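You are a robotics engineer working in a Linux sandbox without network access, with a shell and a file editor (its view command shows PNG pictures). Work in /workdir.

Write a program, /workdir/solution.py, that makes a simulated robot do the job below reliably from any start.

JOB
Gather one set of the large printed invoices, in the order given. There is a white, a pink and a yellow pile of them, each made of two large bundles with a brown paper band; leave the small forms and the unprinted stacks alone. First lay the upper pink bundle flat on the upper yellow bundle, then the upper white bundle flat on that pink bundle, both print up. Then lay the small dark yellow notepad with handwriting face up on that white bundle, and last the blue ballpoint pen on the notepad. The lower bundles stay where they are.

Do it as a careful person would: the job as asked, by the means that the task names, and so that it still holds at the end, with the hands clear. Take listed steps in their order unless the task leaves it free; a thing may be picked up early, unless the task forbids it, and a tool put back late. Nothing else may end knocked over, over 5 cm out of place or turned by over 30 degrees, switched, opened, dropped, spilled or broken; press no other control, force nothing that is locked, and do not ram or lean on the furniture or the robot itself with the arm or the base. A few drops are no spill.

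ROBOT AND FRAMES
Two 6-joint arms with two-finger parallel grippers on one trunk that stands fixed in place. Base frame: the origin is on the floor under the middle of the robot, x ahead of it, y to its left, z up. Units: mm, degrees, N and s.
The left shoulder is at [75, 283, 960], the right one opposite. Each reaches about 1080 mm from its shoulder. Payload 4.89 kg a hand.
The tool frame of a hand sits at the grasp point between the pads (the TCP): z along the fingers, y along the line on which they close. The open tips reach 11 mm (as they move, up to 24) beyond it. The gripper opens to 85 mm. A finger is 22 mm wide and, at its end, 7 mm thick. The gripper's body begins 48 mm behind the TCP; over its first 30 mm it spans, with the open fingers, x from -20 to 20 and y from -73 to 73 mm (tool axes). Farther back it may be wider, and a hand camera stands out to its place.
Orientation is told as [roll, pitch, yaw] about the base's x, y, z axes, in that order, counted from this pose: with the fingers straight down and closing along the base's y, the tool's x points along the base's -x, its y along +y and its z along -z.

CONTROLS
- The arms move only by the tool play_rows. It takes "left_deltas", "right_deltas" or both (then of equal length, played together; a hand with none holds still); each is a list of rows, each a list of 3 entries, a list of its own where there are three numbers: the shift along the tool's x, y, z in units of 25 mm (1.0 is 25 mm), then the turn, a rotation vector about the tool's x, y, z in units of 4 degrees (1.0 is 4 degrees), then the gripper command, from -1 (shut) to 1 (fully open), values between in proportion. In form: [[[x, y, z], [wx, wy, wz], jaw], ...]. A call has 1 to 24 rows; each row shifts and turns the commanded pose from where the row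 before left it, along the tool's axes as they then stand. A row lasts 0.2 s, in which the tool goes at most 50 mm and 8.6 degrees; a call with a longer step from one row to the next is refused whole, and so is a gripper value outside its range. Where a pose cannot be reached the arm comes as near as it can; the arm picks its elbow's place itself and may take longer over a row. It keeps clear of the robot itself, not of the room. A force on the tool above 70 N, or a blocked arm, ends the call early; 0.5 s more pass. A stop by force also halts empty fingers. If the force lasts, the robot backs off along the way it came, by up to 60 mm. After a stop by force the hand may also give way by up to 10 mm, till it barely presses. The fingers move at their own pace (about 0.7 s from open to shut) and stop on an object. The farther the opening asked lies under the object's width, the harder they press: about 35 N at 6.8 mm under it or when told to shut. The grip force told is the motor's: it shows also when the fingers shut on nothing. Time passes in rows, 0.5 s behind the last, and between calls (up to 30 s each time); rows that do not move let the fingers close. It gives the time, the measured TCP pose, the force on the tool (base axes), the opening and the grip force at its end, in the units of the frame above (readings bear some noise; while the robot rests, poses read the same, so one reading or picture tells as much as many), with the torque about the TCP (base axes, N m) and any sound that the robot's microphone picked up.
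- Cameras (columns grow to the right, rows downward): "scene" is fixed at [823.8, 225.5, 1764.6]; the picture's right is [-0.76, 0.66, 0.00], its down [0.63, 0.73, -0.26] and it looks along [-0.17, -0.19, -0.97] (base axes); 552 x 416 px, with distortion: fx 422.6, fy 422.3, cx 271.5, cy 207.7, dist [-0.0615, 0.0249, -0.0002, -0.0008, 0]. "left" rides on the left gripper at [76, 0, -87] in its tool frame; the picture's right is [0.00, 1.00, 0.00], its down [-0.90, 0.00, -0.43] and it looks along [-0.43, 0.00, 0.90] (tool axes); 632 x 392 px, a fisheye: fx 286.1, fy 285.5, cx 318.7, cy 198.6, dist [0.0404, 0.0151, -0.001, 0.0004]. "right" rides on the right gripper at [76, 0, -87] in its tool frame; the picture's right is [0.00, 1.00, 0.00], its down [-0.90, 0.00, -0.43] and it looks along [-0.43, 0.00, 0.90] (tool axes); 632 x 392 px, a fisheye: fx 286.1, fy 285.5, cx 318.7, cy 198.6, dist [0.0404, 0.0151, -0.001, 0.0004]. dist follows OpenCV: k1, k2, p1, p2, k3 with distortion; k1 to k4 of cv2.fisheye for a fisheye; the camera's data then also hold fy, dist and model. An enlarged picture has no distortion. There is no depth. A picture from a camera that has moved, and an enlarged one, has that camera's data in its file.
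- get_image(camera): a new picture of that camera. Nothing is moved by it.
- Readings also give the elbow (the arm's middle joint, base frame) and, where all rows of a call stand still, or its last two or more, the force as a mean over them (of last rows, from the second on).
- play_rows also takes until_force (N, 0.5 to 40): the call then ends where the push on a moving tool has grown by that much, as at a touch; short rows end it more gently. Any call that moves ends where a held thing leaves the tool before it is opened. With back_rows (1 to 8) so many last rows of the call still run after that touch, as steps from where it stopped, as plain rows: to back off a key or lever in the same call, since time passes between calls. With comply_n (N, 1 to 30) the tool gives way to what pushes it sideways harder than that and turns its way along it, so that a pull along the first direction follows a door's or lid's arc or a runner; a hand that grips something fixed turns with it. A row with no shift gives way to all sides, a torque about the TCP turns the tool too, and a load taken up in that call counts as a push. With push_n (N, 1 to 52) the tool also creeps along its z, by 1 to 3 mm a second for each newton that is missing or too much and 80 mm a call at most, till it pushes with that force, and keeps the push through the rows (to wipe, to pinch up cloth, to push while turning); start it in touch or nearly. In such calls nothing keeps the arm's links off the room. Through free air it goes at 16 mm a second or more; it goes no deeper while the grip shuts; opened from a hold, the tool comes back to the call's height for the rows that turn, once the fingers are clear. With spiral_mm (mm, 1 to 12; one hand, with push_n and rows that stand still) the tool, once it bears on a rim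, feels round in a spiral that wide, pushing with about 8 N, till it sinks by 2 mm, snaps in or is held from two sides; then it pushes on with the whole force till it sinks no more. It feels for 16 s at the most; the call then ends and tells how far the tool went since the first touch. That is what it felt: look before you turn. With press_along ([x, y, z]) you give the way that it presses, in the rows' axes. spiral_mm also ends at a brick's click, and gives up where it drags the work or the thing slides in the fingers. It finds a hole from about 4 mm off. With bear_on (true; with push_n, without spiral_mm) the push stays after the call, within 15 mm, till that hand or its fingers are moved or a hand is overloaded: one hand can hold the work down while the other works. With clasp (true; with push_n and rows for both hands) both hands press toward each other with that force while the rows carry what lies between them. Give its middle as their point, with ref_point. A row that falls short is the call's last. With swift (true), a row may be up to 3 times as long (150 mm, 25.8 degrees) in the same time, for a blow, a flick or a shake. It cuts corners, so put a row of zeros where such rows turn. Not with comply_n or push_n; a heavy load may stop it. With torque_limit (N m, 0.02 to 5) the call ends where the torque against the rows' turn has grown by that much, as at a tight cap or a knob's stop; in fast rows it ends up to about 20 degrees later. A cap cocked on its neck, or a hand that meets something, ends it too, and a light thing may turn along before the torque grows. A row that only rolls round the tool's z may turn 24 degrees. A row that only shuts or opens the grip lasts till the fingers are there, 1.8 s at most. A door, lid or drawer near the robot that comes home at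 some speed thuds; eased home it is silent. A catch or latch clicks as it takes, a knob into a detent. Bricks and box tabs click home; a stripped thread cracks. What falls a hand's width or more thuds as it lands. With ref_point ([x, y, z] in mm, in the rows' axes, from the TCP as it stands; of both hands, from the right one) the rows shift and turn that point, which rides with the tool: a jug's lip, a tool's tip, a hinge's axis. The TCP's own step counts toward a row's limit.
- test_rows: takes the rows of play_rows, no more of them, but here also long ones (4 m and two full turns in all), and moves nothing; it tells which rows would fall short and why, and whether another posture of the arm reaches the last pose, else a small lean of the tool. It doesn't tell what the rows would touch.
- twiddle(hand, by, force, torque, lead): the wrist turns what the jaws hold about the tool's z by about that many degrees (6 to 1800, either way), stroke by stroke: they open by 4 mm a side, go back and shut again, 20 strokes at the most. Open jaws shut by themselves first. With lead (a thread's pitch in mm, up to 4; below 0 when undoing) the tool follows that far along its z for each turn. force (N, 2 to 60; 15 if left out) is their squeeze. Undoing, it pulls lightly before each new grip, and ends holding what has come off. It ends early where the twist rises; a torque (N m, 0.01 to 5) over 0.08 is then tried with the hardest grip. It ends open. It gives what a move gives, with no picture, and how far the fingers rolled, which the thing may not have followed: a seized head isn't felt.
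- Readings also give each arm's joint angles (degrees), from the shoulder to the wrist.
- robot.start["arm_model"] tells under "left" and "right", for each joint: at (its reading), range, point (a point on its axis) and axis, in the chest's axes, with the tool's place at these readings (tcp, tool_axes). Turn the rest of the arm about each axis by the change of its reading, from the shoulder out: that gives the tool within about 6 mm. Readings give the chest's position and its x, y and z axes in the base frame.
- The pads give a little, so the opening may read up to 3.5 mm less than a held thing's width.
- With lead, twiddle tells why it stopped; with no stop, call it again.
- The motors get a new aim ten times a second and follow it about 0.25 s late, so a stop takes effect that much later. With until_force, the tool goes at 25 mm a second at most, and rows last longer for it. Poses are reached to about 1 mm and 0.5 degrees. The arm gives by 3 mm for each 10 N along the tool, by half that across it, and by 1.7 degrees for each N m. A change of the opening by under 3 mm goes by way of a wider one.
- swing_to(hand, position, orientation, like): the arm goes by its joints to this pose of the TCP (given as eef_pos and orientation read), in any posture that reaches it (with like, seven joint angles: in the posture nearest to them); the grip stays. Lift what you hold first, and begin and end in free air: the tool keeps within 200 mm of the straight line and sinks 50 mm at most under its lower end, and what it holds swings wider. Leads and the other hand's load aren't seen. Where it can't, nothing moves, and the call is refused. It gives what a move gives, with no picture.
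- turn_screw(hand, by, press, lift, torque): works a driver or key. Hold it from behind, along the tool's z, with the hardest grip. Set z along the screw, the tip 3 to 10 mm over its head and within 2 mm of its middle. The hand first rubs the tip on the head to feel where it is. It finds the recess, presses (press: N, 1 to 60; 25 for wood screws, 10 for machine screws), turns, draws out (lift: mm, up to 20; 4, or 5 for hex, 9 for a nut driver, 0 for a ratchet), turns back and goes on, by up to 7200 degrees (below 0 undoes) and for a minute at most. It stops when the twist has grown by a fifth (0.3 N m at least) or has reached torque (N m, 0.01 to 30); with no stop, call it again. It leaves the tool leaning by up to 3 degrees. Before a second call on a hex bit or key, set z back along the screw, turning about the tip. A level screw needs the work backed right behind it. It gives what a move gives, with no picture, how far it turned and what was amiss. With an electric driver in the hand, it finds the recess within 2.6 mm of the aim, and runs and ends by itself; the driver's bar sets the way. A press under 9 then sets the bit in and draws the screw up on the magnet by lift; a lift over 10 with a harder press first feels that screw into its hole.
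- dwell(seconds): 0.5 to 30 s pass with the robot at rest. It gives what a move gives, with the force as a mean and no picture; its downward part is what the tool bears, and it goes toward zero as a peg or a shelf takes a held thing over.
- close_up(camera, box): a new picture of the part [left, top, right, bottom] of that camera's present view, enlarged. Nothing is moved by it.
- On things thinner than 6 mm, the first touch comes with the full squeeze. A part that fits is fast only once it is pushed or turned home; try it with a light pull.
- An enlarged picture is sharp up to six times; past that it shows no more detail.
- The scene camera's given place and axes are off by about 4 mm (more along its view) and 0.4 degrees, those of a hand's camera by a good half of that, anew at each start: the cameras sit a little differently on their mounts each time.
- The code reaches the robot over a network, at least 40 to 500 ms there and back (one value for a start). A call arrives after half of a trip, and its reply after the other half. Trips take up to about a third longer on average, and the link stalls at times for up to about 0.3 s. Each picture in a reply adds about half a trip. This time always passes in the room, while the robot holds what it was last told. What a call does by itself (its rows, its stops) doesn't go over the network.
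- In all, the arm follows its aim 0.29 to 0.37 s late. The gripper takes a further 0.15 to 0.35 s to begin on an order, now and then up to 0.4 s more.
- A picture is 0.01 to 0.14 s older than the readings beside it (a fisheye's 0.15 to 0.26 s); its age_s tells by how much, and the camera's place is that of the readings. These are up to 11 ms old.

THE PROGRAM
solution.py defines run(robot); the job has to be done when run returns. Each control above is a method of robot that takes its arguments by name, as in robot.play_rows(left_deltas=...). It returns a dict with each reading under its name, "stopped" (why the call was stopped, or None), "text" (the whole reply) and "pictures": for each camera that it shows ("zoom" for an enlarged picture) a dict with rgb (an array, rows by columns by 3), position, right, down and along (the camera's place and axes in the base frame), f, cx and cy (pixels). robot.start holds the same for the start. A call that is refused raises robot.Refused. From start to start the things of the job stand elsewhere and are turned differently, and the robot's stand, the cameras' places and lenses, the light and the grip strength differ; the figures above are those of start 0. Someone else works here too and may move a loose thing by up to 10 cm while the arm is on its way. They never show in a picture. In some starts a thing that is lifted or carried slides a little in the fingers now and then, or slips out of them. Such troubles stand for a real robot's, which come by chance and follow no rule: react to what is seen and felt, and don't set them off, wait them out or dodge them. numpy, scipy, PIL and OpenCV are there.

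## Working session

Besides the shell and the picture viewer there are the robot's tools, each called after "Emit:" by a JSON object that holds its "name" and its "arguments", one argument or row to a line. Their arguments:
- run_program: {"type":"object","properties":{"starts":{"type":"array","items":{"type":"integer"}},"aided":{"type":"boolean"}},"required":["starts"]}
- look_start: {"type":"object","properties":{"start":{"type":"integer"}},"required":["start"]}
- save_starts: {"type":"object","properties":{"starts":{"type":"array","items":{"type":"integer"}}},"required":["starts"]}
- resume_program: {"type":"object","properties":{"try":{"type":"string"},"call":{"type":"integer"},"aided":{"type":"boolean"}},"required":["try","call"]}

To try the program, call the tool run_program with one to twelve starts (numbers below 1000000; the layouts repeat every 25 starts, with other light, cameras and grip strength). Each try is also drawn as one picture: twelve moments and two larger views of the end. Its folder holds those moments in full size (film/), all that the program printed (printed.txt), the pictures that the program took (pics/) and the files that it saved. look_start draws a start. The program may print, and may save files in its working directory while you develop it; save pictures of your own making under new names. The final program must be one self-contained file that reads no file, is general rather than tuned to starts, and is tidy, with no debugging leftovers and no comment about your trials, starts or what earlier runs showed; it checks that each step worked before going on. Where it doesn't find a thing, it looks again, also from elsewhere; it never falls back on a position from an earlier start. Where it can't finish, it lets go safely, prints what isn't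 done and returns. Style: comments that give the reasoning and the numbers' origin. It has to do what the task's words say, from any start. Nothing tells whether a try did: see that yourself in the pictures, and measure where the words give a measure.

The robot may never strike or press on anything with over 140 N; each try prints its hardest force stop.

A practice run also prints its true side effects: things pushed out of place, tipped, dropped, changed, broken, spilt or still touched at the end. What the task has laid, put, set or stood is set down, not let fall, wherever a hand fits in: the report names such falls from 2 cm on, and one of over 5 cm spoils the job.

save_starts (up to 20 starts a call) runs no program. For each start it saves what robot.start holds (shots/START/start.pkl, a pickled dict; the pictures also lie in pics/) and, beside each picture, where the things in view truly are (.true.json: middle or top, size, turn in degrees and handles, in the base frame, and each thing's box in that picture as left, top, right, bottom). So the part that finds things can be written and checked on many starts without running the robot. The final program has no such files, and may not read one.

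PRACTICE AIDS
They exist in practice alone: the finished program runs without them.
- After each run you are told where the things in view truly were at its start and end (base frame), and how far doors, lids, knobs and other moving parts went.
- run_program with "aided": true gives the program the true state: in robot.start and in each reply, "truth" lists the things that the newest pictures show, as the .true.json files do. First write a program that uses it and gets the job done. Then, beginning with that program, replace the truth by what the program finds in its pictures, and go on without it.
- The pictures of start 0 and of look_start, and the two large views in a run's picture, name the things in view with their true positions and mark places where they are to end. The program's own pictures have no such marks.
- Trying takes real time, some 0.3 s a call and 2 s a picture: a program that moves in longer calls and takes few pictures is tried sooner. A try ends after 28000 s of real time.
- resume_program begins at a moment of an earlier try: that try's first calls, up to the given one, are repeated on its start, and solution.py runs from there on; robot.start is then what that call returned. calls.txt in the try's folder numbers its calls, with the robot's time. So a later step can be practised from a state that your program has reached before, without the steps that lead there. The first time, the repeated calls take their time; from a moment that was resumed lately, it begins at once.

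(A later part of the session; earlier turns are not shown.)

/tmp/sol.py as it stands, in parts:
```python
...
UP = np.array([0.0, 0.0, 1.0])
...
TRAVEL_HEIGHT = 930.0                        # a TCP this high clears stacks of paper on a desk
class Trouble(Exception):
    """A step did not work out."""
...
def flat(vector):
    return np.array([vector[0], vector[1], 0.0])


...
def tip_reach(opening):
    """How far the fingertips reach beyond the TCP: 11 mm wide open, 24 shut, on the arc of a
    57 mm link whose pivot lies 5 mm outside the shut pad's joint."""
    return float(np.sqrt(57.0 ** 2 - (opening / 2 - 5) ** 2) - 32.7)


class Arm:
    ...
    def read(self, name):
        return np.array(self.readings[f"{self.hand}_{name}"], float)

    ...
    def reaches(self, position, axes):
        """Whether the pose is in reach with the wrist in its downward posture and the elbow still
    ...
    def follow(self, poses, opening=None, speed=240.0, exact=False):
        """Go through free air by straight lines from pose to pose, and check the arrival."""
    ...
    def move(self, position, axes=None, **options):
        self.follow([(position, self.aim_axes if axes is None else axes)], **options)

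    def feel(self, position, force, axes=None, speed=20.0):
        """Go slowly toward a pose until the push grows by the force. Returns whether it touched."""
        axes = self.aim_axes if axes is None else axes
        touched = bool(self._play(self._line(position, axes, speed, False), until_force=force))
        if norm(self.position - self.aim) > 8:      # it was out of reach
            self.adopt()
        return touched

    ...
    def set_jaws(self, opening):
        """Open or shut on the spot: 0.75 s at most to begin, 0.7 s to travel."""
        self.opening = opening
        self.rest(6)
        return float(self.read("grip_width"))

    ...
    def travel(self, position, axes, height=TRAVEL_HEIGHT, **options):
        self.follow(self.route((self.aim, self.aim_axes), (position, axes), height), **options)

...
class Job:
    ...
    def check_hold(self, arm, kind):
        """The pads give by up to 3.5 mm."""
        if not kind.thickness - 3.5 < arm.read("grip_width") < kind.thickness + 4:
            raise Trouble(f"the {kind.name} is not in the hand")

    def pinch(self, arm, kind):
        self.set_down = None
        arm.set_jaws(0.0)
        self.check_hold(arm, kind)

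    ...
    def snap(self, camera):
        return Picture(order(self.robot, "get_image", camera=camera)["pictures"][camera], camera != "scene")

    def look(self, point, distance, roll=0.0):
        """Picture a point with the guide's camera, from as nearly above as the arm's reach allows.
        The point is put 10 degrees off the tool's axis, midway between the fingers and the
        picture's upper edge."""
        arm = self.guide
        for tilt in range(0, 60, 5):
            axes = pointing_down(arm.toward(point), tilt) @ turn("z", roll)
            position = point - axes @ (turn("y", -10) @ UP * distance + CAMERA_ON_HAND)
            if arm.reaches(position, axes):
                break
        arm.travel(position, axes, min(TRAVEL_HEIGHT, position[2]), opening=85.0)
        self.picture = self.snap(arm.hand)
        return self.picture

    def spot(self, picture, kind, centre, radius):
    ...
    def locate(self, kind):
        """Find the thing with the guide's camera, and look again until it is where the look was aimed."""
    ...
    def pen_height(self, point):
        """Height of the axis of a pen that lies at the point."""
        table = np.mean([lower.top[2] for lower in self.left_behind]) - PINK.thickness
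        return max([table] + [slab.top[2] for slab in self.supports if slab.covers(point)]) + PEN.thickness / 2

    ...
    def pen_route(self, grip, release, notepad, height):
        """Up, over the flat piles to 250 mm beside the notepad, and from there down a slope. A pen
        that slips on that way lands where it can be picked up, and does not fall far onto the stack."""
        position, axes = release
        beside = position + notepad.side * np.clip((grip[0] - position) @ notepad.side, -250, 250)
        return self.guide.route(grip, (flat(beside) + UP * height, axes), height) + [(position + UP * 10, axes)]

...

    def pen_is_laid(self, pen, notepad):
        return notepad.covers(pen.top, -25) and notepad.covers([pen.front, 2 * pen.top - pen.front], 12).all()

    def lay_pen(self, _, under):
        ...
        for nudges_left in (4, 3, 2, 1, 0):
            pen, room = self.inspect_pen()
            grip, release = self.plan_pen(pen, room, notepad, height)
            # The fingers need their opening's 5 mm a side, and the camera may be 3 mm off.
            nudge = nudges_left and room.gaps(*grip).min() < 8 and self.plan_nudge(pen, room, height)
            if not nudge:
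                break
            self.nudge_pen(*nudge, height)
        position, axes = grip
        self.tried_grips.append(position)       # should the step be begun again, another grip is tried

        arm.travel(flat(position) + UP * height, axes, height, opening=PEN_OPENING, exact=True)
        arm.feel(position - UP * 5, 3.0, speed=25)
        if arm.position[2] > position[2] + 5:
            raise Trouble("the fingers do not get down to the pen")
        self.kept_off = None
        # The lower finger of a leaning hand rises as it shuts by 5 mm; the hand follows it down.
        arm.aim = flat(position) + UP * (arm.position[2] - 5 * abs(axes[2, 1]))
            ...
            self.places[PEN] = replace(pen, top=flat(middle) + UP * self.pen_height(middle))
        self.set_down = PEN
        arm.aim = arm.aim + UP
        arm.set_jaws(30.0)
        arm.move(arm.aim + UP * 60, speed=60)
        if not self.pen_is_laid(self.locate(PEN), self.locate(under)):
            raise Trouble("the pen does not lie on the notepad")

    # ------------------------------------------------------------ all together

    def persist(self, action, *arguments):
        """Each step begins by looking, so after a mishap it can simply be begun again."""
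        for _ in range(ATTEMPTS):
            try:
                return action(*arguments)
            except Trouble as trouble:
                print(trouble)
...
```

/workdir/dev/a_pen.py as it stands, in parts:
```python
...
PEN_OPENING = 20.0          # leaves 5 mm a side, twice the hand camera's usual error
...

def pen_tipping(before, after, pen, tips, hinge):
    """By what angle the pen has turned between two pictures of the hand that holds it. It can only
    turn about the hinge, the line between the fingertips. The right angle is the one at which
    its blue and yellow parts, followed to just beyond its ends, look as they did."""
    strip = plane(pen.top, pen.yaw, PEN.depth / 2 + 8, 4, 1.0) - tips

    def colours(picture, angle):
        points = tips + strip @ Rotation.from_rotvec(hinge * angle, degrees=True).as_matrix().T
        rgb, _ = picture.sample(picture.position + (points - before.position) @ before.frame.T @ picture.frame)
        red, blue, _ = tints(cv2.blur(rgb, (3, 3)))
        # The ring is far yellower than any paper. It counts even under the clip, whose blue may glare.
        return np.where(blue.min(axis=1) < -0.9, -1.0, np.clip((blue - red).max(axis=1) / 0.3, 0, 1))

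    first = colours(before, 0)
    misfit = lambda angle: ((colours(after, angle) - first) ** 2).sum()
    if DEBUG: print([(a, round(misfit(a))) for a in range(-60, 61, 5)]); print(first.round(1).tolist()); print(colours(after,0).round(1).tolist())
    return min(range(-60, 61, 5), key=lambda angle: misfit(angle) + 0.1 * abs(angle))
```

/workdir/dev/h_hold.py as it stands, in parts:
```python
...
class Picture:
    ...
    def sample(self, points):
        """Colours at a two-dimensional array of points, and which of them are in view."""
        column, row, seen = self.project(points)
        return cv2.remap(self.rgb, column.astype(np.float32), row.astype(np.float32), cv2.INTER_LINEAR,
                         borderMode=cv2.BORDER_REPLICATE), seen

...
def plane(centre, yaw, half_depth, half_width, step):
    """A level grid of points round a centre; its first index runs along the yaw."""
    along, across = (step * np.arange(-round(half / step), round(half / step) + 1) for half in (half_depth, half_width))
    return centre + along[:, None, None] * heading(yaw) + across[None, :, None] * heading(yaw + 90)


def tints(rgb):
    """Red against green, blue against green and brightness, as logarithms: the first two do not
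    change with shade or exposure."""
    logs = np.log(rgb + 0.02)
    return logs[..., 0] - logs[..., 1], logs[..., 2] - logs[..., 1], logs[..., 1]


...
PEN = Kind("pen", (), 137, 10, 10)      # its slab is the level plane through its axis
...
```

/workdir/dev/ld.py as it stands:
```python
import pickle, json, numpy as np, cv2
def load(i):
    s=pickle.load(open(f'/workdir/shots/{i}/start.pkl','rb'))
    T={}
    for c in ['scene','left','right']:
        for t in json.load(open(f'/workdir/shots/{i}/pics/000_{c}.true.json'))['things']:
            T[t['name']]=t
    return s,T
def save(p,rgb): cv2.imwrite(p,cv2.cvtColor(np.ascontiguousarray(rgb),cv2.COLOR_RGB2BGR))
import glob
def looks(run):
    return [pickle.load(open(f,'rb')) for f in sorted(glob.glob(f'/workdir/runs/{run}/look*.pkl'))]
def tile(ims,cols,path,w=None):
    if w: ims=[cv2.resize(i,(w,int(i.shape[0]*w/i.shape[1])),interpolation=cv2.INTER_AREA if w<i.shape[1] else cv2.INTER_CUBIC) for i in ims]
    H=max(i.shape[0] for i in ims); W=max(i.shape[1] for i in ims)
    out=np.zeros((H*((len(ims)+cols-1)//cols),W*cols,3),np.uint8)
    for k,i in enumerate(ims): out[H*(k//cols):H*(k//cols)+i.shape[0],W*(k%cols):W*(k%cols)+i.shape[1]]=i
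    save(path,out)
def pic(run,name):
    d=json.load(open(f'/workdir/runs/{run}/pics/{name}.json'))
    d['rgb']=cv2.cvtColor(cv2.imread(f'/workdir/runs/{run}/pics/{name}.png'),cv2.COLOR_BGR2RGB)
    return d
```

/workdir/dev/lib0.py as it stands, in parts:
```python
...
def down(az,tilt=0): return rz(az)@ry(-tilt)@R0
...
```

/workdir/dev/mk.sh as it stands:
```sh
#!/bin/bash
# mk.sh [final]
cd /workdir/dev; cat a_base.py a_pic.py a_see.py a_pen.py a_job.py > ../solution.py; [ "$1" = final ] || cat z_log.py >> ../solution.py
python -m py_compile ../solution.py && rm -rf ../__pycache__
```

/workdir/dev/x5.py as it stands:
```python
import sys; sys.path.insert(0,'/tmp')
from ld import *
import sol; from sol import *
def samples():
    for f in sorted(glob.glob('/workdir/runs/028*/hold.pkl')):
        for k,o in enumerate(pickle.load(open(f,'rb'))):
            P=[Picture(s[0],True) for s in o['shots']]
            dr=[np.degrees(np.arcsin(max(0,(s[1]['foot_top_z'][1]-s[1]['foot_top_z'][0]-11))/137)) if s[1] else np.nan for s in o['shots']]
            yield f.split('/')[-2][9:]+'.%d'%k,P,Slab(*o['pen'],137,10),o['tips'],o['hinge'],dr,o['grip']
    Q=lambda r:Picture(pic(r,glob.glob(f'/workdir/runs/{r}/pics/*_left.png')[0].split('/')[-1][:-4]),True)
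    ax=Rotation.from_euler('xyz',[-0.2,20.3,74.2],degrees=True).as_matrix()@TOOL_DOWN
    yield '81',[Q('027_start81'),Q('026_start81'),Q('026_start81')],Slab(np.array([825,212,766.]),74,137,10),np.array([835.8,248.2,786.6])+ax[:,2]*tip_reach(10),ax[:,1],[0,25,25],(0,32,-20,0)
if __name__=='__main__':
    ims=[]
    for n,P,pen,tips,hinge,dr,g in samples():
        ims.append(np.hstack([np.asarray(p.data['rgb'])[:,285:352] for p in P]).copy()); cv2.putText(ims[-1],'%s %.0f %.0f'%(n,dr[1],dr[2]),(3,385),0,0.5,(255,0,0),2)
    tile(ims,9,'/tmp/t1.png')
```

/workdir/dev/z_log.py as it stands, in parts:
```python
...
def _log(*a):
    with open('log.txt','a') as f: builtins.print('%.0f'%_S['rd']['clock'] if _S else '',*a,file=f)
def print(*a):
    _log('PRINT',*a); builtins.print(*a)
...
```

```bash
cd /workdir/dev; cat > x6.py <<'E'
from x5 import *
def est(before,after,pen,tips,hinge,var):
    strip = plane(pen.top, pen.yaw, PEN.depth / 2 + 12, 4, 1.0) - tips
    w=np.abs(strip[:,4]@pen.axis)>(18 if var!=3 else 24)
    def colours(picture, angle):
        points = tips + strip @ Rotation.from_rotvec(hinge * angle, degrees=True).as_matrix().T
        rgb, _ = picture.sample(picture.position + (points - before.position) @ before.frame.T @ picture.frame)
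        red, blue, light = tints(cv2.blur(rgb, (3, 3)))
        b=np.clip(((blue-red).max(axis=1)-0.1)/0.1,0,1); y=np.clip((-blue.min(axis=1)-0.6)/0.3,0,1); d=np.clip((blue.max(axis=1)-0.3)/0.3,0,1)
        f={0:[np.maximum(b,y)],1:[np.maximum(b,y),y],2:[np.maximum(b,y),y,np.maximum(d,y)],3:[np.maximum(b,y),y]}[var]
        return np.array(f)*w
    first=colours(before,0)
    A=np.arange(-60,61,3); m=np.array([((colours(after,a)-first)**2).sum() for a in A])
    return A[(m+0.1*abs(A)).argmin()],m[A==0][0],m.min()
for n,P,pen,tips,hinge,dr,g in sorted(samples(),key=lambda s:s[5][1]):
    print('%-6s %3.0f %3.0f al%4d t%4d'%(n,dr[1],dr[2],g[1],g[2]),' | '.join(' '.join('%3d(%2.0f,%2.0f)'%est(P[0],P[i],pen,tips,hinge,v) for i in (1,2)) for v in (0,1,2,3)))
E
python x6.py
```

```text
103.1    0   0 al -40 t -30   0( 0, 0)   0( 9, 9) |   0( 0, 0)   0(10,10) |   0( 0, 0)   0(11,11) |   0( 0, 0)   0( 5, 5)
111.5    0   0 al -40 t -21   0( 5, 5)   0(15,15) |   0( 6, 6)   0(15,15) |   0( 6, 6)   0(16,16) |   0( 5, 5)   0(15,15)
108.0    0   0 al  40 t   0   0( 0, 0)   0( 1, 0) |   0( 0, 0)   0( 1, 1) |   0( 0, 0)   0( 2, 2) |   0( 0, 0)   0( 1, 1)
111.0    0   0 al  40 t -10   0( 4, 4)   3( 4, 2) |   0( 7, 7)   3( 4, 2) |   0(10,10)   3( 4, 3) |   0( 7, 7)   6( 3, 1)
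113.0    0   0 al  40 t -10   0( 4, 4)   3( 5, 5) |   0( 5, 5)   0( 6, 6) |   0( 5, 5)   0( 7, 7) |   3( 5, 4)   3( 6, 4)
113.1    0   0 al  40 t   7   0( 0, 0)   0( 0, 0) |   0( 0, 0)   0( 0, 0) |   0( 1, 1)   0( 0, 0) |   0( 0, 0)   0( 0, 0)
104.0    1   0 al  32 t  33   0( 0, 0)   0( 1, 1) |   0( 0, 0)   0( 1, 1) |   0( 0, 0)   0( 1, 1) |   0( 0, 0)   0( 0, 0)
112.2    1   1 al  40 t -35   0( 1, 1)   0( 2, 2) |   0( 2, 2)   0( 2, 2) |   0( 2, 2)   0( 2, 2) |   0( 2, 2)   0( 1, 1)
112.3    1   1 al   0 t  -1   0( 1, 1)   0( 1, 1) |   0( 1, 1)   0( 2, 2) |   0( 1, 1)   0( 6, 6) |   0( 0, 0)   0( 1, 1)
113.2    1   0 al   0 t  37   0( 2, 2)   3(13, 5) |   0( 3, 3)   3(15,11) |   0( 4, 4)   3(16,15) |   0( 3, 3)   3(15,11)
113.3    1   1 al  24 t -10   0( 0, 0)   0( 0, 0) |   0( 0, 0)   0( 0, 0) |   0( 0, 0)   0( 2, 2) |   0( 0, 0)   0( 0, 0)
104.1    2   2 al -40 t  32   0( 2, 2)   0( 4, 4) |   0( 2, 2)   0( 4, 4) |   0( 2, 2)   0( 5, 5) |   0( 2, 2)   0( 4, 4)
108.4    3   3 al -24 t   5   3( 9, 4)   3(14, 1) |   3(16, 5)   3(21, 1) |   3(28, 7)   3(36, 1) |   3(16, 5)   3(20, 1)
111.4    8   8 al  40 t -17   9( 6, 2)   9( 9, 2) |   9( 8, 2)   9(10, 3) |   9(10, 3)   9(13, 4) |   9( 3, 1)   6( 6, 1)
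112.0    9   9 al  40 t -10  -3( 7, 3)  -3( 5, 4) |  -9( 9, 5)  -3( 8, 6) |  -3(12, 7)  -3(10, 7) |  -3( 4, 2)   0( 3, 2)
111.3   11  10 al  24 t  15  12(19, 6)  12(18, 1) |  12(35, 8)  12(35, 2) |  12(51,11)  12(52, 3) |  12(31, 8)  12(33, 2)
113.4   11  10 al -40 t  19  -9( 4, 3)  -9( 6, 4) |  -9(47, 5)  -9(46, 6) |  -9(70,10)  -9(68, 8) |  -9(47, 5)  -9(45, 6)
112.1   11  11 al   0 t -18  -9(10, 3)  -9(10, 4) |  -9(12, 4)  -9(12, 6) |  -9(24, 6)  -9(21, 9) |  -9(12, 1)  -9(12, 3)
104.2   12  11 al   0 t   8   9(19, 5)   9(19, 5) |   9(25, 5)   9(26, 5) |   9(30, 6)   9(31, 5) |   9(21, 4)   9(21, 4)
108.1   12  11 al  40 t  23  -6( 9, 3)  -6( 8, 3) | -12(21, 5) -12(20, 5) | -12(29, 6) -15(27, 6) | -12(21, 5) -12(20, 5)
103.0   13  13 al  40 t  25  12(19, 8)  12(19,10) |  12(19, 8)  12(19,10) |  12(34,18)  15(35,18) |  12(13, 7)  12(13, 9)
113.5   13  13 al -40 t -31   0( 3, 3)   0( 4, 4) |   0( 3, 3)   0( 4, 4) |   0( 5, 5)   0( 5, 5) |   0( 2, 2)   0( 3, 3)
103.2   16  16 al  24 t -25  15(15, 8)  15(15, 8) |  15(15, 8)  15(15, 8) |  15(21, 8)  15(21, 8) |  12( 9, 4)  12( 9, 4)
111.1   17  17 al -24 t  26 -18(19, 5) -18(21, 4) | -18(43, 9) -18(43, 7) | -18(78,14) -18(78,11) | -18(43, 9) -18(42, 7)
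108.5   17  17 al   0 t  36 -12(33,12)  54(34,12) | -12(44,20) -12(46,21) | -12(66,26) -12(68,27) | -12(44,20) -12(46,21)
108.2   17  17 al -40 t  26 -18(34,12) -18(33,11) | -18(48,14) -18(49,12) | -18(66,19) -18(69,16) | -18(48,14) -18(49,12)
111.2   20  20 al -40 t   5  -6(17, 7)  -6(19, 9) | -15(70,27)  -6(50,25) | -15(102,52)  -6(80,42) | -15(69,26)  -6(49,24)
112.4   23  24 al   0 t -35  18(19, 7)   3(14,11) |  18(21,11)   3(16,15) |  18(34,16)  18(31,23) |  18(21, 4)  18(16,11)
108.3   25  25 al -40 t   0  -6(24, 6)  -6(24, 7) |  -6(32,11)  -6(28,12) |  -6(40,16)  -6(34,17) |  -6(30, 9)  -6(26, 9)
81      25  25 al  32 t -20 -27(22, 5) -27(22, 5) | -27(22, 5) -27(22, 5) | -27(22, 9) -27(22, 9) | -27(22, 5) -27(22, 5)
111.6   25  25 al  24 t -29  24(18, 9)  24(17, 9) |  24(24,11)  24(24,12) |  33(41,14)  36(41,15) |  24(24,11)  24(24,12)
113.6   29  30 al  32 t   3  39(33,10) -33(31,15) |  30(74,22)  30(71,22) |  30(111,30)  30(107,30) |  30(68,16)  30(65,16)
```

```bash
cd /workdir; python - <<'E'
p='dev/a_pen.py'; s=open(p).read()
s=s[:s.index("def pen_tipping")]+'''def pen_tipping(before, after, pen, tips, hinge):
    """By what angle the pen has turned between two pictures from the hand that holds it. It can
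    only turn about the hinge, the line between the fingertips. The right angle is the one at which
    its ring and its two ends lie along it as they did. The part in the fingers' shade is left out."""
    strip = plane(pen.top, pen.yaw, PEN.depth / 2 + 12, 4, 1.0) - tips
    lit = np.abs(strip[:, 0] @ pen.axis) > 18

    def parts(picture, angle):
        points = tips + strip @ Rotation.from_rotvec(hinge * angle, degrees=True).as_matrix().T
        rgb, _ = picture.sample(picture.position + (points - before.position) @ before.frame.T @ picture.frame)
        red, blue, _ = tints(cv2.blur(rgb, (3, 3))[lit])
        # Each limit lies just beyond the tint of any paper. The clip may glare, so the ring wins over it.
        ring, pale, deep = np.clip([(-blue - 0.8) / 0.3, (blue - red - 0.1) / 0.1, (blue - 0.3) / 0.3], 0, 1).max(axis=2)
        return np.maximum([ring, pale, deep], ring)

    first = parts(before, 0)
    return min(range(-60, 61, 3), key=lambda angle: ((parts(after, angle) - first) ** 2).sum() + 0.1 * abs(angle))
'''
open(p,'w').write(s)
p='dev/a_job.py'; s=open(p).read()
def rep(a,b):
    global s
    assert s.count(a)==1,a
    s=s.replace(a,b)
i=s.index("        position, axes = grip\n        self.tried_grips"); j=s.index("    # ------------------------------------------------------------ all together")
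s=s[:i]+'''        self.take_pen(*grip, height)
        self.carry_pen(pen, self.pen_route(grip, release, notepad, height), release)
        if not self.pen_is_laid(self.locate(PEN), self.locate(under)):
            raise Trouble("the pen does not lie on the notepad")

'''+s[j:]
rep('''    def pen_is_laid(self''','''    def take_pen(self, position, axes, height):
        arm = self.guide
        self.tried_grips.append(position)       # should the step be begun again, another grip is tried
        arm.travel(flat(position) + UP * height, axes, height, opening=PEN_OPENING, exact=True)
        arm.feel(position - UP * 5, 3.0, speed=25)
        if arm.position[2] > position[2] + 5:
            raise Trouble("the fingers do not get down to the pen")
        self.kept_off = None
        # The lower finger of a leaning hand rises as it shuts by 5 mm; the hand follows it down.
        arm.aim = flat(position) + UP * (arm.position[2] - 5 * abs(axes[2, 1]))
        self.pinch(arm, PEN)

    def carry_pen(self, pen, route, release):
        """Bring the pen to the notepad and set it down. It weighs too little to be felt, so the
        camera checks that it stays level: a hanging end would plough the stack away. At 9 degrees
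        an end hangs 17 mm low at most, half the room that the slope leaves it."""
        arm, (lift, *over, slope) = self.guide, route
        gripped, position, axes = self.snap(arm.hand), arm.position, arm.axes
        tips = position + axes[:, 2] * tip_reach(PEN.width)
        try:
            for poses, speed in (([lift], 60), (over, 130)):
                arm.follow(poses, speed=speed)
                self.check_hold(arm, PEN)
                if abs(pen_tipping(gripped, self.snap(arm.hand), pen, tips, axes[:, 1])) >= 9:
                    raise Trouble("the pen has tipped in the fingers")
            arm.move(*slope, speed=130, exact=True)
            self.check_hold(arm, PEN)
            if not arm.feel(release[0] - UP * 8, 2.5, speed=12):
                raise Trouble("there is nothing under the pen to set it on")
        finally:
            middle = arm.position + arm.axes @ axes.T @ (pen.top - position)
            self.places[PEN] = replace(pen, top=flat(middle) + UP * self.pen_height(middle))
        self.set_down = PEN
        arm.aim = arm.aim + UP      # eases the push, so that the opening fingers do not scrape
        arm.set_jaws(30.0)
        arm.move(arm.aim + UP * 60, speed=60)

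    def pen_is_laid(self''')
rep('''            if arm.reaches(position, axes):
                break
        arm.travel(position, axes, min(TRAVEL_HEIGHT, position[2]), opening=85.0)
        self.picture = self.snap(arm.hand)
        return self.picture
''','''            if arm.reaches(position, axes):
                arm.travel(position, axes, min(TRAVEL_HEIGHT, position[2]), opening=85.0)
                self.picture = self.snap(arm.hand)
                return self.picture
        raise Trouble(f"the {arm.hand} hand cannot look at {np.round(point)}")
''')
open(p,'w').write(s)
E
cd dev; ./mk.sh final; cp ../solution.py /tmp/sol.py; awk 'length>120{print FILENAME": "FNR": "length}' ../solution.py; cat > x6.py <<'E'
from x5 import *
import time
for n,P,pen,tips,hinge,dr,g in sorted(samples(),key=lambda s:s[5][1]):
    t=time.time(); print('%s:%.0f->%s'%(n,dr[1],[pen_tipping(P[0],P[i],pen,tips,hinge) for i in (1,2)]),end='  ')
print(time.time()-t)
E
python x6.py | fold -w 200; sed -n '/def lay_pen/,/all together/p' a_job.py
```

```text
../solution.py: 640: 121
103.1:0->[0, 0]  111.5:0->[0, 0]  108.0:0->[0, 0]  111.0:0->[0, 3]  113.0:0->[0, 0]  113.1:0->[0, 0]  104.0:1->[0, 0]  112.2:1->[0, 0]  112.3:1->[0, 0]  113.2:1->[0, 3]  113.3:1->[0, 0]  104.1:2->[0, 
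0]  108.4:3->[3, 3]  111.4:8->[9, 9]  112.0:9->[-9, -6]  111.3:11->[12, 12]  113.4:11->[-9, -9]  112.1:11->[-9, -9]  104.2:12->[9, 9]  108.1:12->[-12, -12]  103.0:13->[12, 15]  113.5:13->[0, 3]  103.2
:16->[15, 15]  111.1:17->[-18, -18]  108.5:17->[-12, -12]  108.2:17->[-18, -18]  111.2:20->[-6, -6]  112.4:23->[18, 18]  108.3:25->[-6, -6]  81:25->[-27, -27]  111.6:25->[36, 36]  113.6:29->[30, 30]  
0.023355722427368164
    def lay_pen(self, _, under):
        notepad, pen = self.places[under], self.locate(PEN)
        if self.set_down is PEN and self.pen_is_laid(pen, notepad):
            return
        # The pen goes in one hand all the way. Take the arm whose longer reach is the shorter,
        # unless that one has just failed to get down to the pen.
        arm = min((arm for arm in self.arms if arm is not self.kept_off),
                  key=lambda arm: max(norm(flat(end.top - arm.base)) for end in (pen, notepad)))
        self.kept_off = arm
        self.make_guide(arm)
        # The tips reach 24 mm beyond the TCP; they keep 25 mm over all that the pen may swing across.
        height = 49 + max(slab.top[2] for slab in self.supports
                          if slab.covers(notepad.top) or slab.covers(pen.top, 120))
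        for nudges_left in (4, 3, 2, 1, 0):
            pen, room = self.inspect_pen()
            grip, release = self.plan_pen(pen, room, notepad, height)
            # The fingers need their opening's 5 mm a side, and the camera may be 3 mm off.
            nudge = nudges_left and room.gaps(*grip).min() < 8 and self.plan_nudge(pen, room, height)
            if not nudge:
                break
            self.nudge_pen(*nudge, height)
        self.take_pen(*grip, height)
        self.carry_pen(pen, self.pen_route(grip, release, notepad, height), release)
        if not self.pen_is_laid(self.locate(PEN), self.locate(under)):
            raise Trouble("the pen does not lie on the notepad")

    # ------------------------------------------------------------ all together
```

```bash
cd /workdir; python - <<'E'
p='dev/a_pen.py'; s=open(p).read()
a='''        ring, pale, deep = np.clip([(-blue - 0.8) / 0.3, (blue - red - 0.1) / 0.1, (blue - 0.3) / 0.3], 0, 1).max(axis=2)
        return np.maximum([ring, pale, deep], ring)
'''
b='''        ring_pale_deep = [(-blue - 0.8) / 0.3, (blue - red - 0.1) / 0.1, (blue - 0.3) / 0.3]
        return np.clip(np.maximum(ring_pale_deep, ring_pale_deep[0]), 0, 1).max(axis=2)
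'''
assert a in s; open(p,'w').write(s.replace(a,b))
E
cat >> dev/z_log.py <<'E'
_pt=pen_tipping
def pen_tipping(*a):
    r=_pt(*a); _log('tipping',r); return r
E
cd dev; ./mk.sh final; cp ../solution.py /tmp/sol.py; python x6.py | fold -w 200; ./mk.sh
```

```text
103.1:0->[0, 0]  111.5:0->[0, 0]  108.0:0->[0, 0]  111.0:0->[0, 3]  113.0:0->[0, 0]  113.1:0->[0, 0]  104.0:1->[0, 0]  112.2:1->[0, 0]  112.3:1->[0, 0]  113.2:1->[0, 3]  113.3:1->[0, 0]  104.1:2->[0, 
0]  108.4:3->[3, 3]  111.4:8->[9, 9]  112.0:9->[-9, -6]  111.3:11->[12, 12]  113.4:11->[-9, -9]  112.1:11->[-9, -9]  104.2:12->[9, 9]  108.1:12->[-12, -12]  103.0:13->[12, 15]  113.5:13->[0, 3]  103.2
:16->[15, 15]  111.1:17->[-18, -18]  108.5:17->[-12, -12]  108.2:17->[-18, -18]  111.2:20->[-6, -6]  112.4:23->[18, 18]  108.3:25->[-6, -6]  81:25->[-27, -27]  111.6:25->[36, 36]  113.6:29->[30, 30]  
0.04088592529296875
```

Emit:
{"name": "run_program", "arguments": {
  "starts": [81,85,86,87]
}}

```text
start 81: the program ran to its end; ended at 441 s after 173 calls; force stops 0; side effects: none; picture: runs/029_start81/film.png
truly, at the start (base frame, mm): banded pink invoice bundle 01257 middle [646.0, 63.0, 777.0], turned -89.0 degrees; banded yellow invoice bundle 01257 middle [638.0, -213.0, 777.0], turned -96.0 degrees; banded white invoice bundle 01257 middle [652.0, 291.0, 778.0], turned -90.0 degrees; yellow notepad middle [875.0, 101.0, 842.0], turned -90.0 degrees; blue ballpoint pen middle [823.0, 212.0, 766.0], turned -106.0 degrees; banded yellow invoice bundle 01401 middle [639.0, -212.0, 766.0], turned -96.0 degrees; banded white invoice bundle 01401 middle [650.0, 290.0, 766.0], turned -90.0 degrees; banded pink invoice bundle 01401 middle [648.0, 64.0, 766.0], turned -89.0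 degrees; face-down pink sheet 01248 middle [662.0, -474.0, 793.0], its own corners [[513.0, -568.0, 793.0], [533.0, -353.0, 793.0], [811.0, -380.0, 793.0], [790.0, -595.0, 793.0]], 100% lying open; gathered invoice stack middle [655.0, -468.0, 784.0], turned -96.0 degrees; gathered invoice stack middle [648.0, -462.0, 768.0], turned -97.0 degrees; face-down yellow sheet 01249 middle [666.0, -497.0, 794.0], its own corners [[506.0, -571.0, 794.0], [554.0, -361.0, 793.0], [826.0, -423.0, 793.0], [777.0, -634.0, 792.0]], 100% lying open; face-down pink sheet 01249 middle [653.0, -503.0, 794.0], its own corners [[493.0, -577.0, 794.0], [541.0, -367.0, 794.0], [813.0, -429.0, 794.0], [764.0, -640.0, 792.0]], 100% lying open; small clear cup middle [872.0, 312.0, 778.0], turned -90.0 degrees; grey card box lid middle [948.0, -44.0, 809.0], turned -91.0 degrees; face-down white sheet 01249 middle [668.0, -530.0, 793.0], its own corners [[513.0, -615.0, 793.0], [547.0, -402.0, 793.0], [823.0, -445.0, 793.0], [789.0, -659.0, 791.0]], 100% lying open
truly, at the end (base frame, mm): banded pink invoice bundle 01257 middle [639.0, -216.0, 788.0], turned -96.0 degrees; banded yellow invoice bundle 01257 middle [639.0, -213.0, 777.0], turned -95.0 degrees; banded white invoice bundle 01257 middle [636.0, -218.0, 800.0], turned -96.0 degrees; yellow notepad middle [638.0, -219.0, 809.0], turned -96.0 degrees; blue ballpoint pen middle [639.0, -220.0, 817.0], turned -97.0 degrees; black rag middle [560.0, -778.0, 772.0], its own corners [[491.0, -825.0, 763.0], [631.0, -821.0, 764.0], [622.0, -730.0, 761.0], [487.0, -739.0, 757.0]], 66% lying open; banded white invoice bundle 01401 middle [650.0, 290.0, 766.0], turned -90.0 degrees; blank white slip stack middle [622.0, -659.0, 776.0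], turned -98.0 degrees; topmost face-down pink sheet 01250 middle [671.0, -570.0, 794.0], its own corners [[509.0, -641.0, 793.0], [562.0, -432.0, 795.0], [832.0, -499.0, 794.0], [780.0, -709.0, 790.0]], 100% lying open; face-down yellow sheet 01250 middle [670.0, -569.0, 794.0], its own corners [[509.0, -640.0, 793.0], [561.0, -431.0, 795.0], [832.0, -498.0, 794.0], [780.0, -708.0, 790.0]], 100% lying open; face-down white sheet 01250 middle [670.0, -568.0, 794.0], its own corners [[508.0, -639.0, 793.0], [561.0, -430.0, 794.0], [831.0, -497.0, 793.0], [779.0, -707.0, 789.0]], 100% lying open; red rag middle [528.0, -883.0, 770.0], its own corners [[514.0, -812.0, 762.0], [519.0, -954.0, 762.0], [548.0, -949.0, 765.0], [547.0, -817.0, 766.0]], 68% lying open; face-down white sheet 01249 middle [668.0, -530.0, 793.0], its own corners [[513.0, -615.0, 793.0], [547.0, -402.0, 793.0], [823.0, -445.0, 793.0], [789.0, -659.0, 791.0]], 100% lying open; face-down pink sheet 01249 middle [653.0, -503.0, 794.0], its own corners [[493.0, -577.0, 794.0], [541.0, -367.0, 794.0], [813.0, -429.0, 794.0], [764.0, -640.0, 792.0]], 100% lying open; paper clip middle [673.0, -790.0, 761.0], turned -150.0 degrees; face-down yellow sheet 01249 middle [666.0, -497.0, 794.0], its own corners [[506.0, -571.0, 794.0], [554.0, -361.0, 793.0], [826.0, -423.0, 793.0], [777.0, -634.0, 792.0]], 100% lying open
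The set is gathered.

start 85: the program ran to its end; ended at 367 s after 170 calls; force stops 0; side effects: none; picture: runs/029_start85/film.png
truly, at the start (base frame, mm): banded pink invoice bundle 01257 middle [746.0, 63.0, 777.0], turned -89.0 degrees; banded yellow invoice bundle 01257 middle [738.0, -213.0, 777.0], turned -96.0 degrees; banded white invoice bundle 01257 middle [752.0, 291.0, 778.0], turned -90.0 degrees; yellow notepad middle [975.0, 101.0, 842.0], turned -90.0 degrees; blue ballpoint pen middle [923.0, 212.0, 766.0], turned -106.0 degrees; banded yellow invoice bundle 01401 middle [739.0, -212.0, 766.0], turned -96.0 degrees; banded white invoice bundle 01401 middle [750.0, 290.0, 766.0], turned -90.0 degrees; banded pink invoice bundle 01401 middle [748.0, 64.0, 766.0], turned -89.0 degrees
truly, at the end (base frame, mm): banded pink invoice bundle 01257 middle [738.0, -213.0, 788.0], turned -96.0 degrees; banded yellow invoice bundle 01257 middle [739.0, -213.0, 777.0], turned -95.0 degrees; banded white invoice bundle 01257 middle [736.0, -213.0, 800.0], turned -96.0 degrees; yellow notepad middle [737.0, -214.0, 809.0], turned -96.0 degrees; blue ballpoint pen middle [738.0, -214.0, 817.0], turned -96.0 degrees; black rag middle [660.0, -778.0, 772.0], its own corners [[591.0, -825.0, 763.0], [731.0, -821.0, 764.0], [722.0, -730.0, 761.0], [587.0, -739.0, 757.0]], 66% lying open; banded white invoice bundle 01401 middle [750.0, 290.0, 766.0], turned -90.0 degrees; blank white slip stack middle [722.0, -659.0, 776.0], turned -98.0 degrees; red rag middle [628.0, -883.0, 770.0], its own corners [[614.0, -812.0, 762.0], [619.0, -954.0, 762.0], [648.0, -949.0, 765.0], [647.0, -817.0, 766.0]], 68% lying open; topmost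 face-down pink sheet 01250 middle [771.0, -570.0, 794.0], its own corners [[609.0, -641.0, 793.0], [662.0, -432.0, 795.0], [932.0, -499.0, 794.0], [880.0, -709.0, 790.0]], 100% lying open; face-down yellow sheet 01250 middle [770.0, -569.0, 794.0], its own corners [[609.0, -640.0, 793.0], [661.0, -431.0, 795.0], [932.0, -498.0, 794.0], [880.0, -708.0, 790.0]], 100% lying open; face-down white sheet 01250 middle [770.0, -568.0, 794.0], its own corners [[608.0, -639.0, 793.0], [661.0, -430.0, 794.0], [931.0, -497.0, 793.0], [879.0, -707.0, 789.0]], 100% lying open
The set is gathered.

start 86: the program ran to its end; ended at 393 s after 173 calls; force stops 0; side effects: none; picture: runs/029_start86/film.png
truly, at the start (base frame, mm): banded pink invoice bundle 01257 middle [746.0, 13.0, 777.0], turned -89.0 degrees; banded yellow invoice bundle 01257 middle [738.0, -263.0, 777.0], turned -96.0 degrees; banded white invoice bundle 01257 middle [752.0, 241.0, 778.0], turned -90.0 degrees; yellow notepad middle [975.0, 51.0, 842.0], turned -90.0 degrees; blue ballpoint pen middle [923.0, 162.0, 766.0], turned -106.0 degrees; banded yellow invoice bundle 01401 middle [739.0, -262.0, 766.0], turned -96.0 degrees; banded white invoice bundle 01401 middle [750.0, 240.0, 766.0], turned -90.0 degrees; banded pink invoice bundle 01401 middle [748.0, 14.0, 766.0], turned -89.0 degrees; gathered invoice stack middle [755.0, -518.0, 784.0], turned -96.0 degrees; gathered invoice stack middle [748.0, -512.0, 768.0], turned -97.0 degrees; face-down pink sheet 01248 middle [762.0, -524.0, 793.0], its own corners [[613.0, -618.0, 793.0], [633.0, -403.0, 793.0], [911.0, -430.0, 793.0], [890.0, -645.0, 793.0]], 100% lying open; face-down pink sheet 01249 middle [753.0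, -553.0, 794.0], its own corners [[593.0, -627.0, 794.0], [641.0, -417.0, 794.0], [913.0, -479.0, 794.0], [864.0, -690.0, 792.0]], 100% lying open; face-down yellow sheet 01249 middle [766.0, -547.0, 794.0], its own corners [[606.0, -621.0, 794.0], [654.0, -411.0, 793.0], [926.0, -473.0, 793.0], [877.0, -684.0, 792.0]], 100% lying open
truly, at the end (base frame, mm): banded pink invoice bundle 01257 middle [740.0, -263.0, 788.0], turned -96.0 degrees; banded yellow invoice bundle 01257 middle [739.0, -263.0, 777.0], turned -95.0 degrees; banded white invoice bundle 01257 middle [741.0, -261.0, 800.0], turned -96.0 degrees; yellow notepad middle [735.0, -259.0, 809.0], turned -93.0 degrees; blue ballpoint pen middle [733.0, -261.0, 817.0], turned -93.0 degrees; black rag middle [660.0, -828.0, 772.0], its own corners [[590.0, -875.0, 763.0], [731.0, -871.0, 764.0], [722.0, -780.0, 761.0], [587.0, -789.0, 757.0]], 66% lying open; banded white invoice bundle 01401 middle [750.0, 240.0, 766.0], turned -90.0 degrees; blank white slip stack middle [722.0, -709.0, 776.0], turned -98.0 degrees; topmost face-down pink sheet 01250 middle [771.0, -620.0, 794.0], its own corners [[609.0, -691.0, 793.0], [662.0, -482.0, 795.0], [932.0, -549.0, 794.0], [880.0, -759.0, 790.0]], 100% lying open; face-down yellow sheet 01250 middle [770.0, -619.0, 794.0], its own corners [[609.0, -690.0, 793.0], [661.0, -481.0, 795.0], [932.0, -548.0, 794.0], [880.0, -758.0, 790.0]], 100% lying open; face-down white sheet 01250 middle [770.0, -618.0, 794.0], its own corners [[608.0, -689.0, 793.0], [661.0, -480.0, 794.0], [931.0, -547.0, 793.0], [879.0, -757.0, 789.0]], 100% lying open; red rag middle [628.0, -933.0, 770.0], its own corners [[614.0, -862.0, 762.0], [619.0, -1004.0, 762.0], [648.0, -999.0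, 765.0], [646.0, -867.0, 766.0]], 68% lying open; face-down pink sheet 01249 middle [753.0, -553.0, 794.0], its own corners [[593.0, -627.0, 794.0], [641.0, -417.0, 794.0], [913.0, -479.0, 794.0], [864.0, -690.0, 792.0]], 100% lying open; face-down white sheet 01249 middle [768.0, -580.0, 793.0], its own corners [[613.0, -665.0, 793.0], [647.0, -452.0, 793.0], [923.0, -495.0, 793.0], [889.0, -709.0, 791.0]], 100% lying open
The set is gathered.

start 87: the program ran to its end; ended at 438 s after 179 calls; force stops 0; side effects: none; picture: runs/029_start87/film.png
truly, at the start (base frame, mm): banded pink invoice bundle 01257 middle [696.0, -37.0, 777.0], turned -89.0 degrees; banded yellow invoice bundle 01257 middle [688.0, -313.0, 777.0], turned -96.0 degrees; banded white invoice bundle 01257 middle [702.0, 191.0, 778.0], turned -90.0 degrees; yellow notepad middle [925.0, 1.0, 842.0], turned -90.0 degrees; blue ballpoint pen middle [873.0, 112.0, 766.0], turned -106.0 degrees; banded white invoice bundle 01401 middle [700.0, 190.0, 766.0], turned -90.0 degrees; banded yellow invoice bundle 01401 middle [689.0, -312.0, 766.0], turned -96.0 degrees; banded pink invoice bundle 01401 middle [697.0, -36.0, 766.0], turned -89.0 degrees; small clear cup middle [922.0, 212.0, 778.0], turned -90.0 degrees; gathered invoice stack middle [705.0, -568.0, 784.0], turned -96.0 degrees; gathered invoice stack middle [698.0, -562.0, 768.0], turned -97.0 degrees; face-down pink sheet 01248 middle [712.0, -574.0, 793.0], its own corners [[563.0, -668.0, 793.0], [583.0, -453.0, 793.0], [861.0, -480.0, 793.0], [840.0, -695.0, 793.0]], 100% lying open; face-down yellow sheet 01249 middle [716.0, -597.0, 794.0], its own corners [[556.0, -671.0, 794.0], [604.0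, -461.0, 793.0], [876.0, -523.0, 793.0], [827.0, -734.0, 792.0]], 100% lying open; face-down pink sheet 01249 middle [703.0, -603.0, 794.0], its own corners [[543.0, -677.0, 794.0], [591.0, -467.0, 794.0], [863.0, -529.0, 794.0], [814.0, -740.0, 792.0]], 100% lying open; green rag middle [1006.0, 380.0, 776.0], its own corners [[907.0, 519.0, 763.0], [915.0, 246.0, 761.0], [1113.0, 266.0, 761.0], [1106.0, 509.0, 761.0]], 56% lying open
truly, at the end (base frame, mm): banded pink invoice bundle 01257 middle [689.0, -313.0, 788.0], turned -96.0 degrees; banded yellow invoice bundle 01257 middle [689.0, -313.0, 777.0], turned -95.0 degrees; banded white invoice bundle 01257 middle [689.0, -312.0, 800.0], turned -96.0 degrees; yellow notepad middle [682.0, -312.0, 809.0], turned -95.0 degrees; blue ballpoint pen middle [683.0, -314.0, 817.0], turned -96.0 degrees; blank white slip stack middle [672.0, -759.0, 776.0], turned -98.0 degrees; face-down pink sheet 01249 middle [703.0, -603.0, 794.0], its own corners [[543.0, -677.0, 794.0], [591.0, -467.0, 794.0], [863.0, -529.0, 794.0], [814.0, -740.0, 792.0]], 100% lying open; topmost face-down pink sheet 01250 middle [721.0, -670.0, 794.0], its own corners [[559.0, -741.0, 793.0], [612.0, -532.0, 795.0], [882.0, -599.0, 794.0], [830.0, -809.0, 790.0]], 100% lying open; face-down yellow sheet 01250 middle [720.0, -669.0, 794.0], its own corners [[559.0, -740.0, 793.0], [611.0, -531.0, 795.0], [882.0, -598.0, 794.0], [830.0, -808.0, 790.0]], 100% lying open; face-down white sheet 01250 middle [720.0, -668.0, 794.0], its own corners [[558.0, -739.0, 793.0], [611.0, -530.0, 794.0], [881.0, -597.0, 793.0], [829.0, -807.0, 789.0]], 100% lying open; face-down white sheet 01249 middle [718.0, -630.0, 793.0], its own corners [[563.0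, -715.0, 793.0], [597.0, -502.0, 793.0], [873.0, -545.0, 793.0], [839.0, -759.0, 791.0]], 100% lying open; face-down yellow sheet 01249 middle [716.0, -597.0, 794.0], its own corners [[556.0, -671.0, 794.0], [604.0, -461.0, 793.0], [876.0, -523.0, 793.0], [827.0, -734.0, 792.0]], 100% lying open; black rag middle [610.0, -878.0, 772.0], its own corners [[540.0, -925.0, 763.0], [681.0, -921.0, 764.0], [672.0, -830.0, 761.0], [537.0, -839.0, 757.0]], 66% lying open; banded white invoice bundle 01401 middle [700.0, 190.0, 766.0], turned -90.0 degrees; face-down pink sheet 01248 middle [712.0, -574.0, 793.0], its own corners [[563.0, -668.0, 793.0], [583.0, -453.0, 793.0], [861.0, -480.0, 793.0], [840.0, -695.0, 793.0]], 100% lying open; gathered invoice stack middle [705.0, -568.0, 784.0], turned -96.0 degrees
The set is gathered.
```

```bash
cd /workdir; ls dev runs | head -100; grep tipping runs/029_*/log.txt | cut -c1-200; wc -l dev/a_*.py
```

```text
dev:
a_base.py
a_job.py
a_pen.py
a_pic.py
a_see.py
data.py
e1.py
e2.py
e3.py
e4.py
final_v1.py
h_hold.py
inj_plans.txt
kin.py
ld.py
lib0.py
m0.png
m1.png
m2.png
mk.sh
mkpen.py
mkres.py
o0.txt
o1.txt
s0.png
t_job.py
v.png
v1.py
v2.py
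v3.py
v4.py
v5.py
v6.py
v7.py
v8.py
v9.py
w1.py
w2.py
w3.py
w4.py
w5.py
w6.py
x1.py
x2.py
x3.py
x4.py
x5.py
x6.py
z_inj.py
z_log.py

runs:
003_start0
004_start7
005_start2
006_start2
007_start2
008_start6
009_start0
009_start1
009_start10
009_start3
009_start4
009_start7
010_start0
011_start0
011_start1
011_start10
011_start12
011_start4
011_start7
012_start10
012_start2
012_start7
013_start40
013_start41
013_start42
013_start43
013_start44
013_start45
013_start46
013_start47
014_start13
014_start18
014_start20
014_start31
014_start35
014_start9
015_start9
016_start9
017_start50
017_start51
017_start52
017_start54
017_start55
017_start57
017_start58
017_start59
018_start59
runs/029_start81/log.txt:402 tipping 3
runs/029_start81/log.txt:406 tipping 3
runs/029_start85/log.txt:335 tipping 0
runs/029_start85/log.txt:338 tipping 3
runs/029_start86/log.txt:361 tipping 0
runs/029_start86/log.txt:364 tipping 0
runs/029_start87/log.txt:401 tipping 3
runs/029_start87/log.txt:405 tipping 3
  275 dev/a_base.py
  537 dev/a_job.py
  123 dev/a_pen.py
   68 dev/a_pic.py
  178 dev/a_see.py
 1181 total
```

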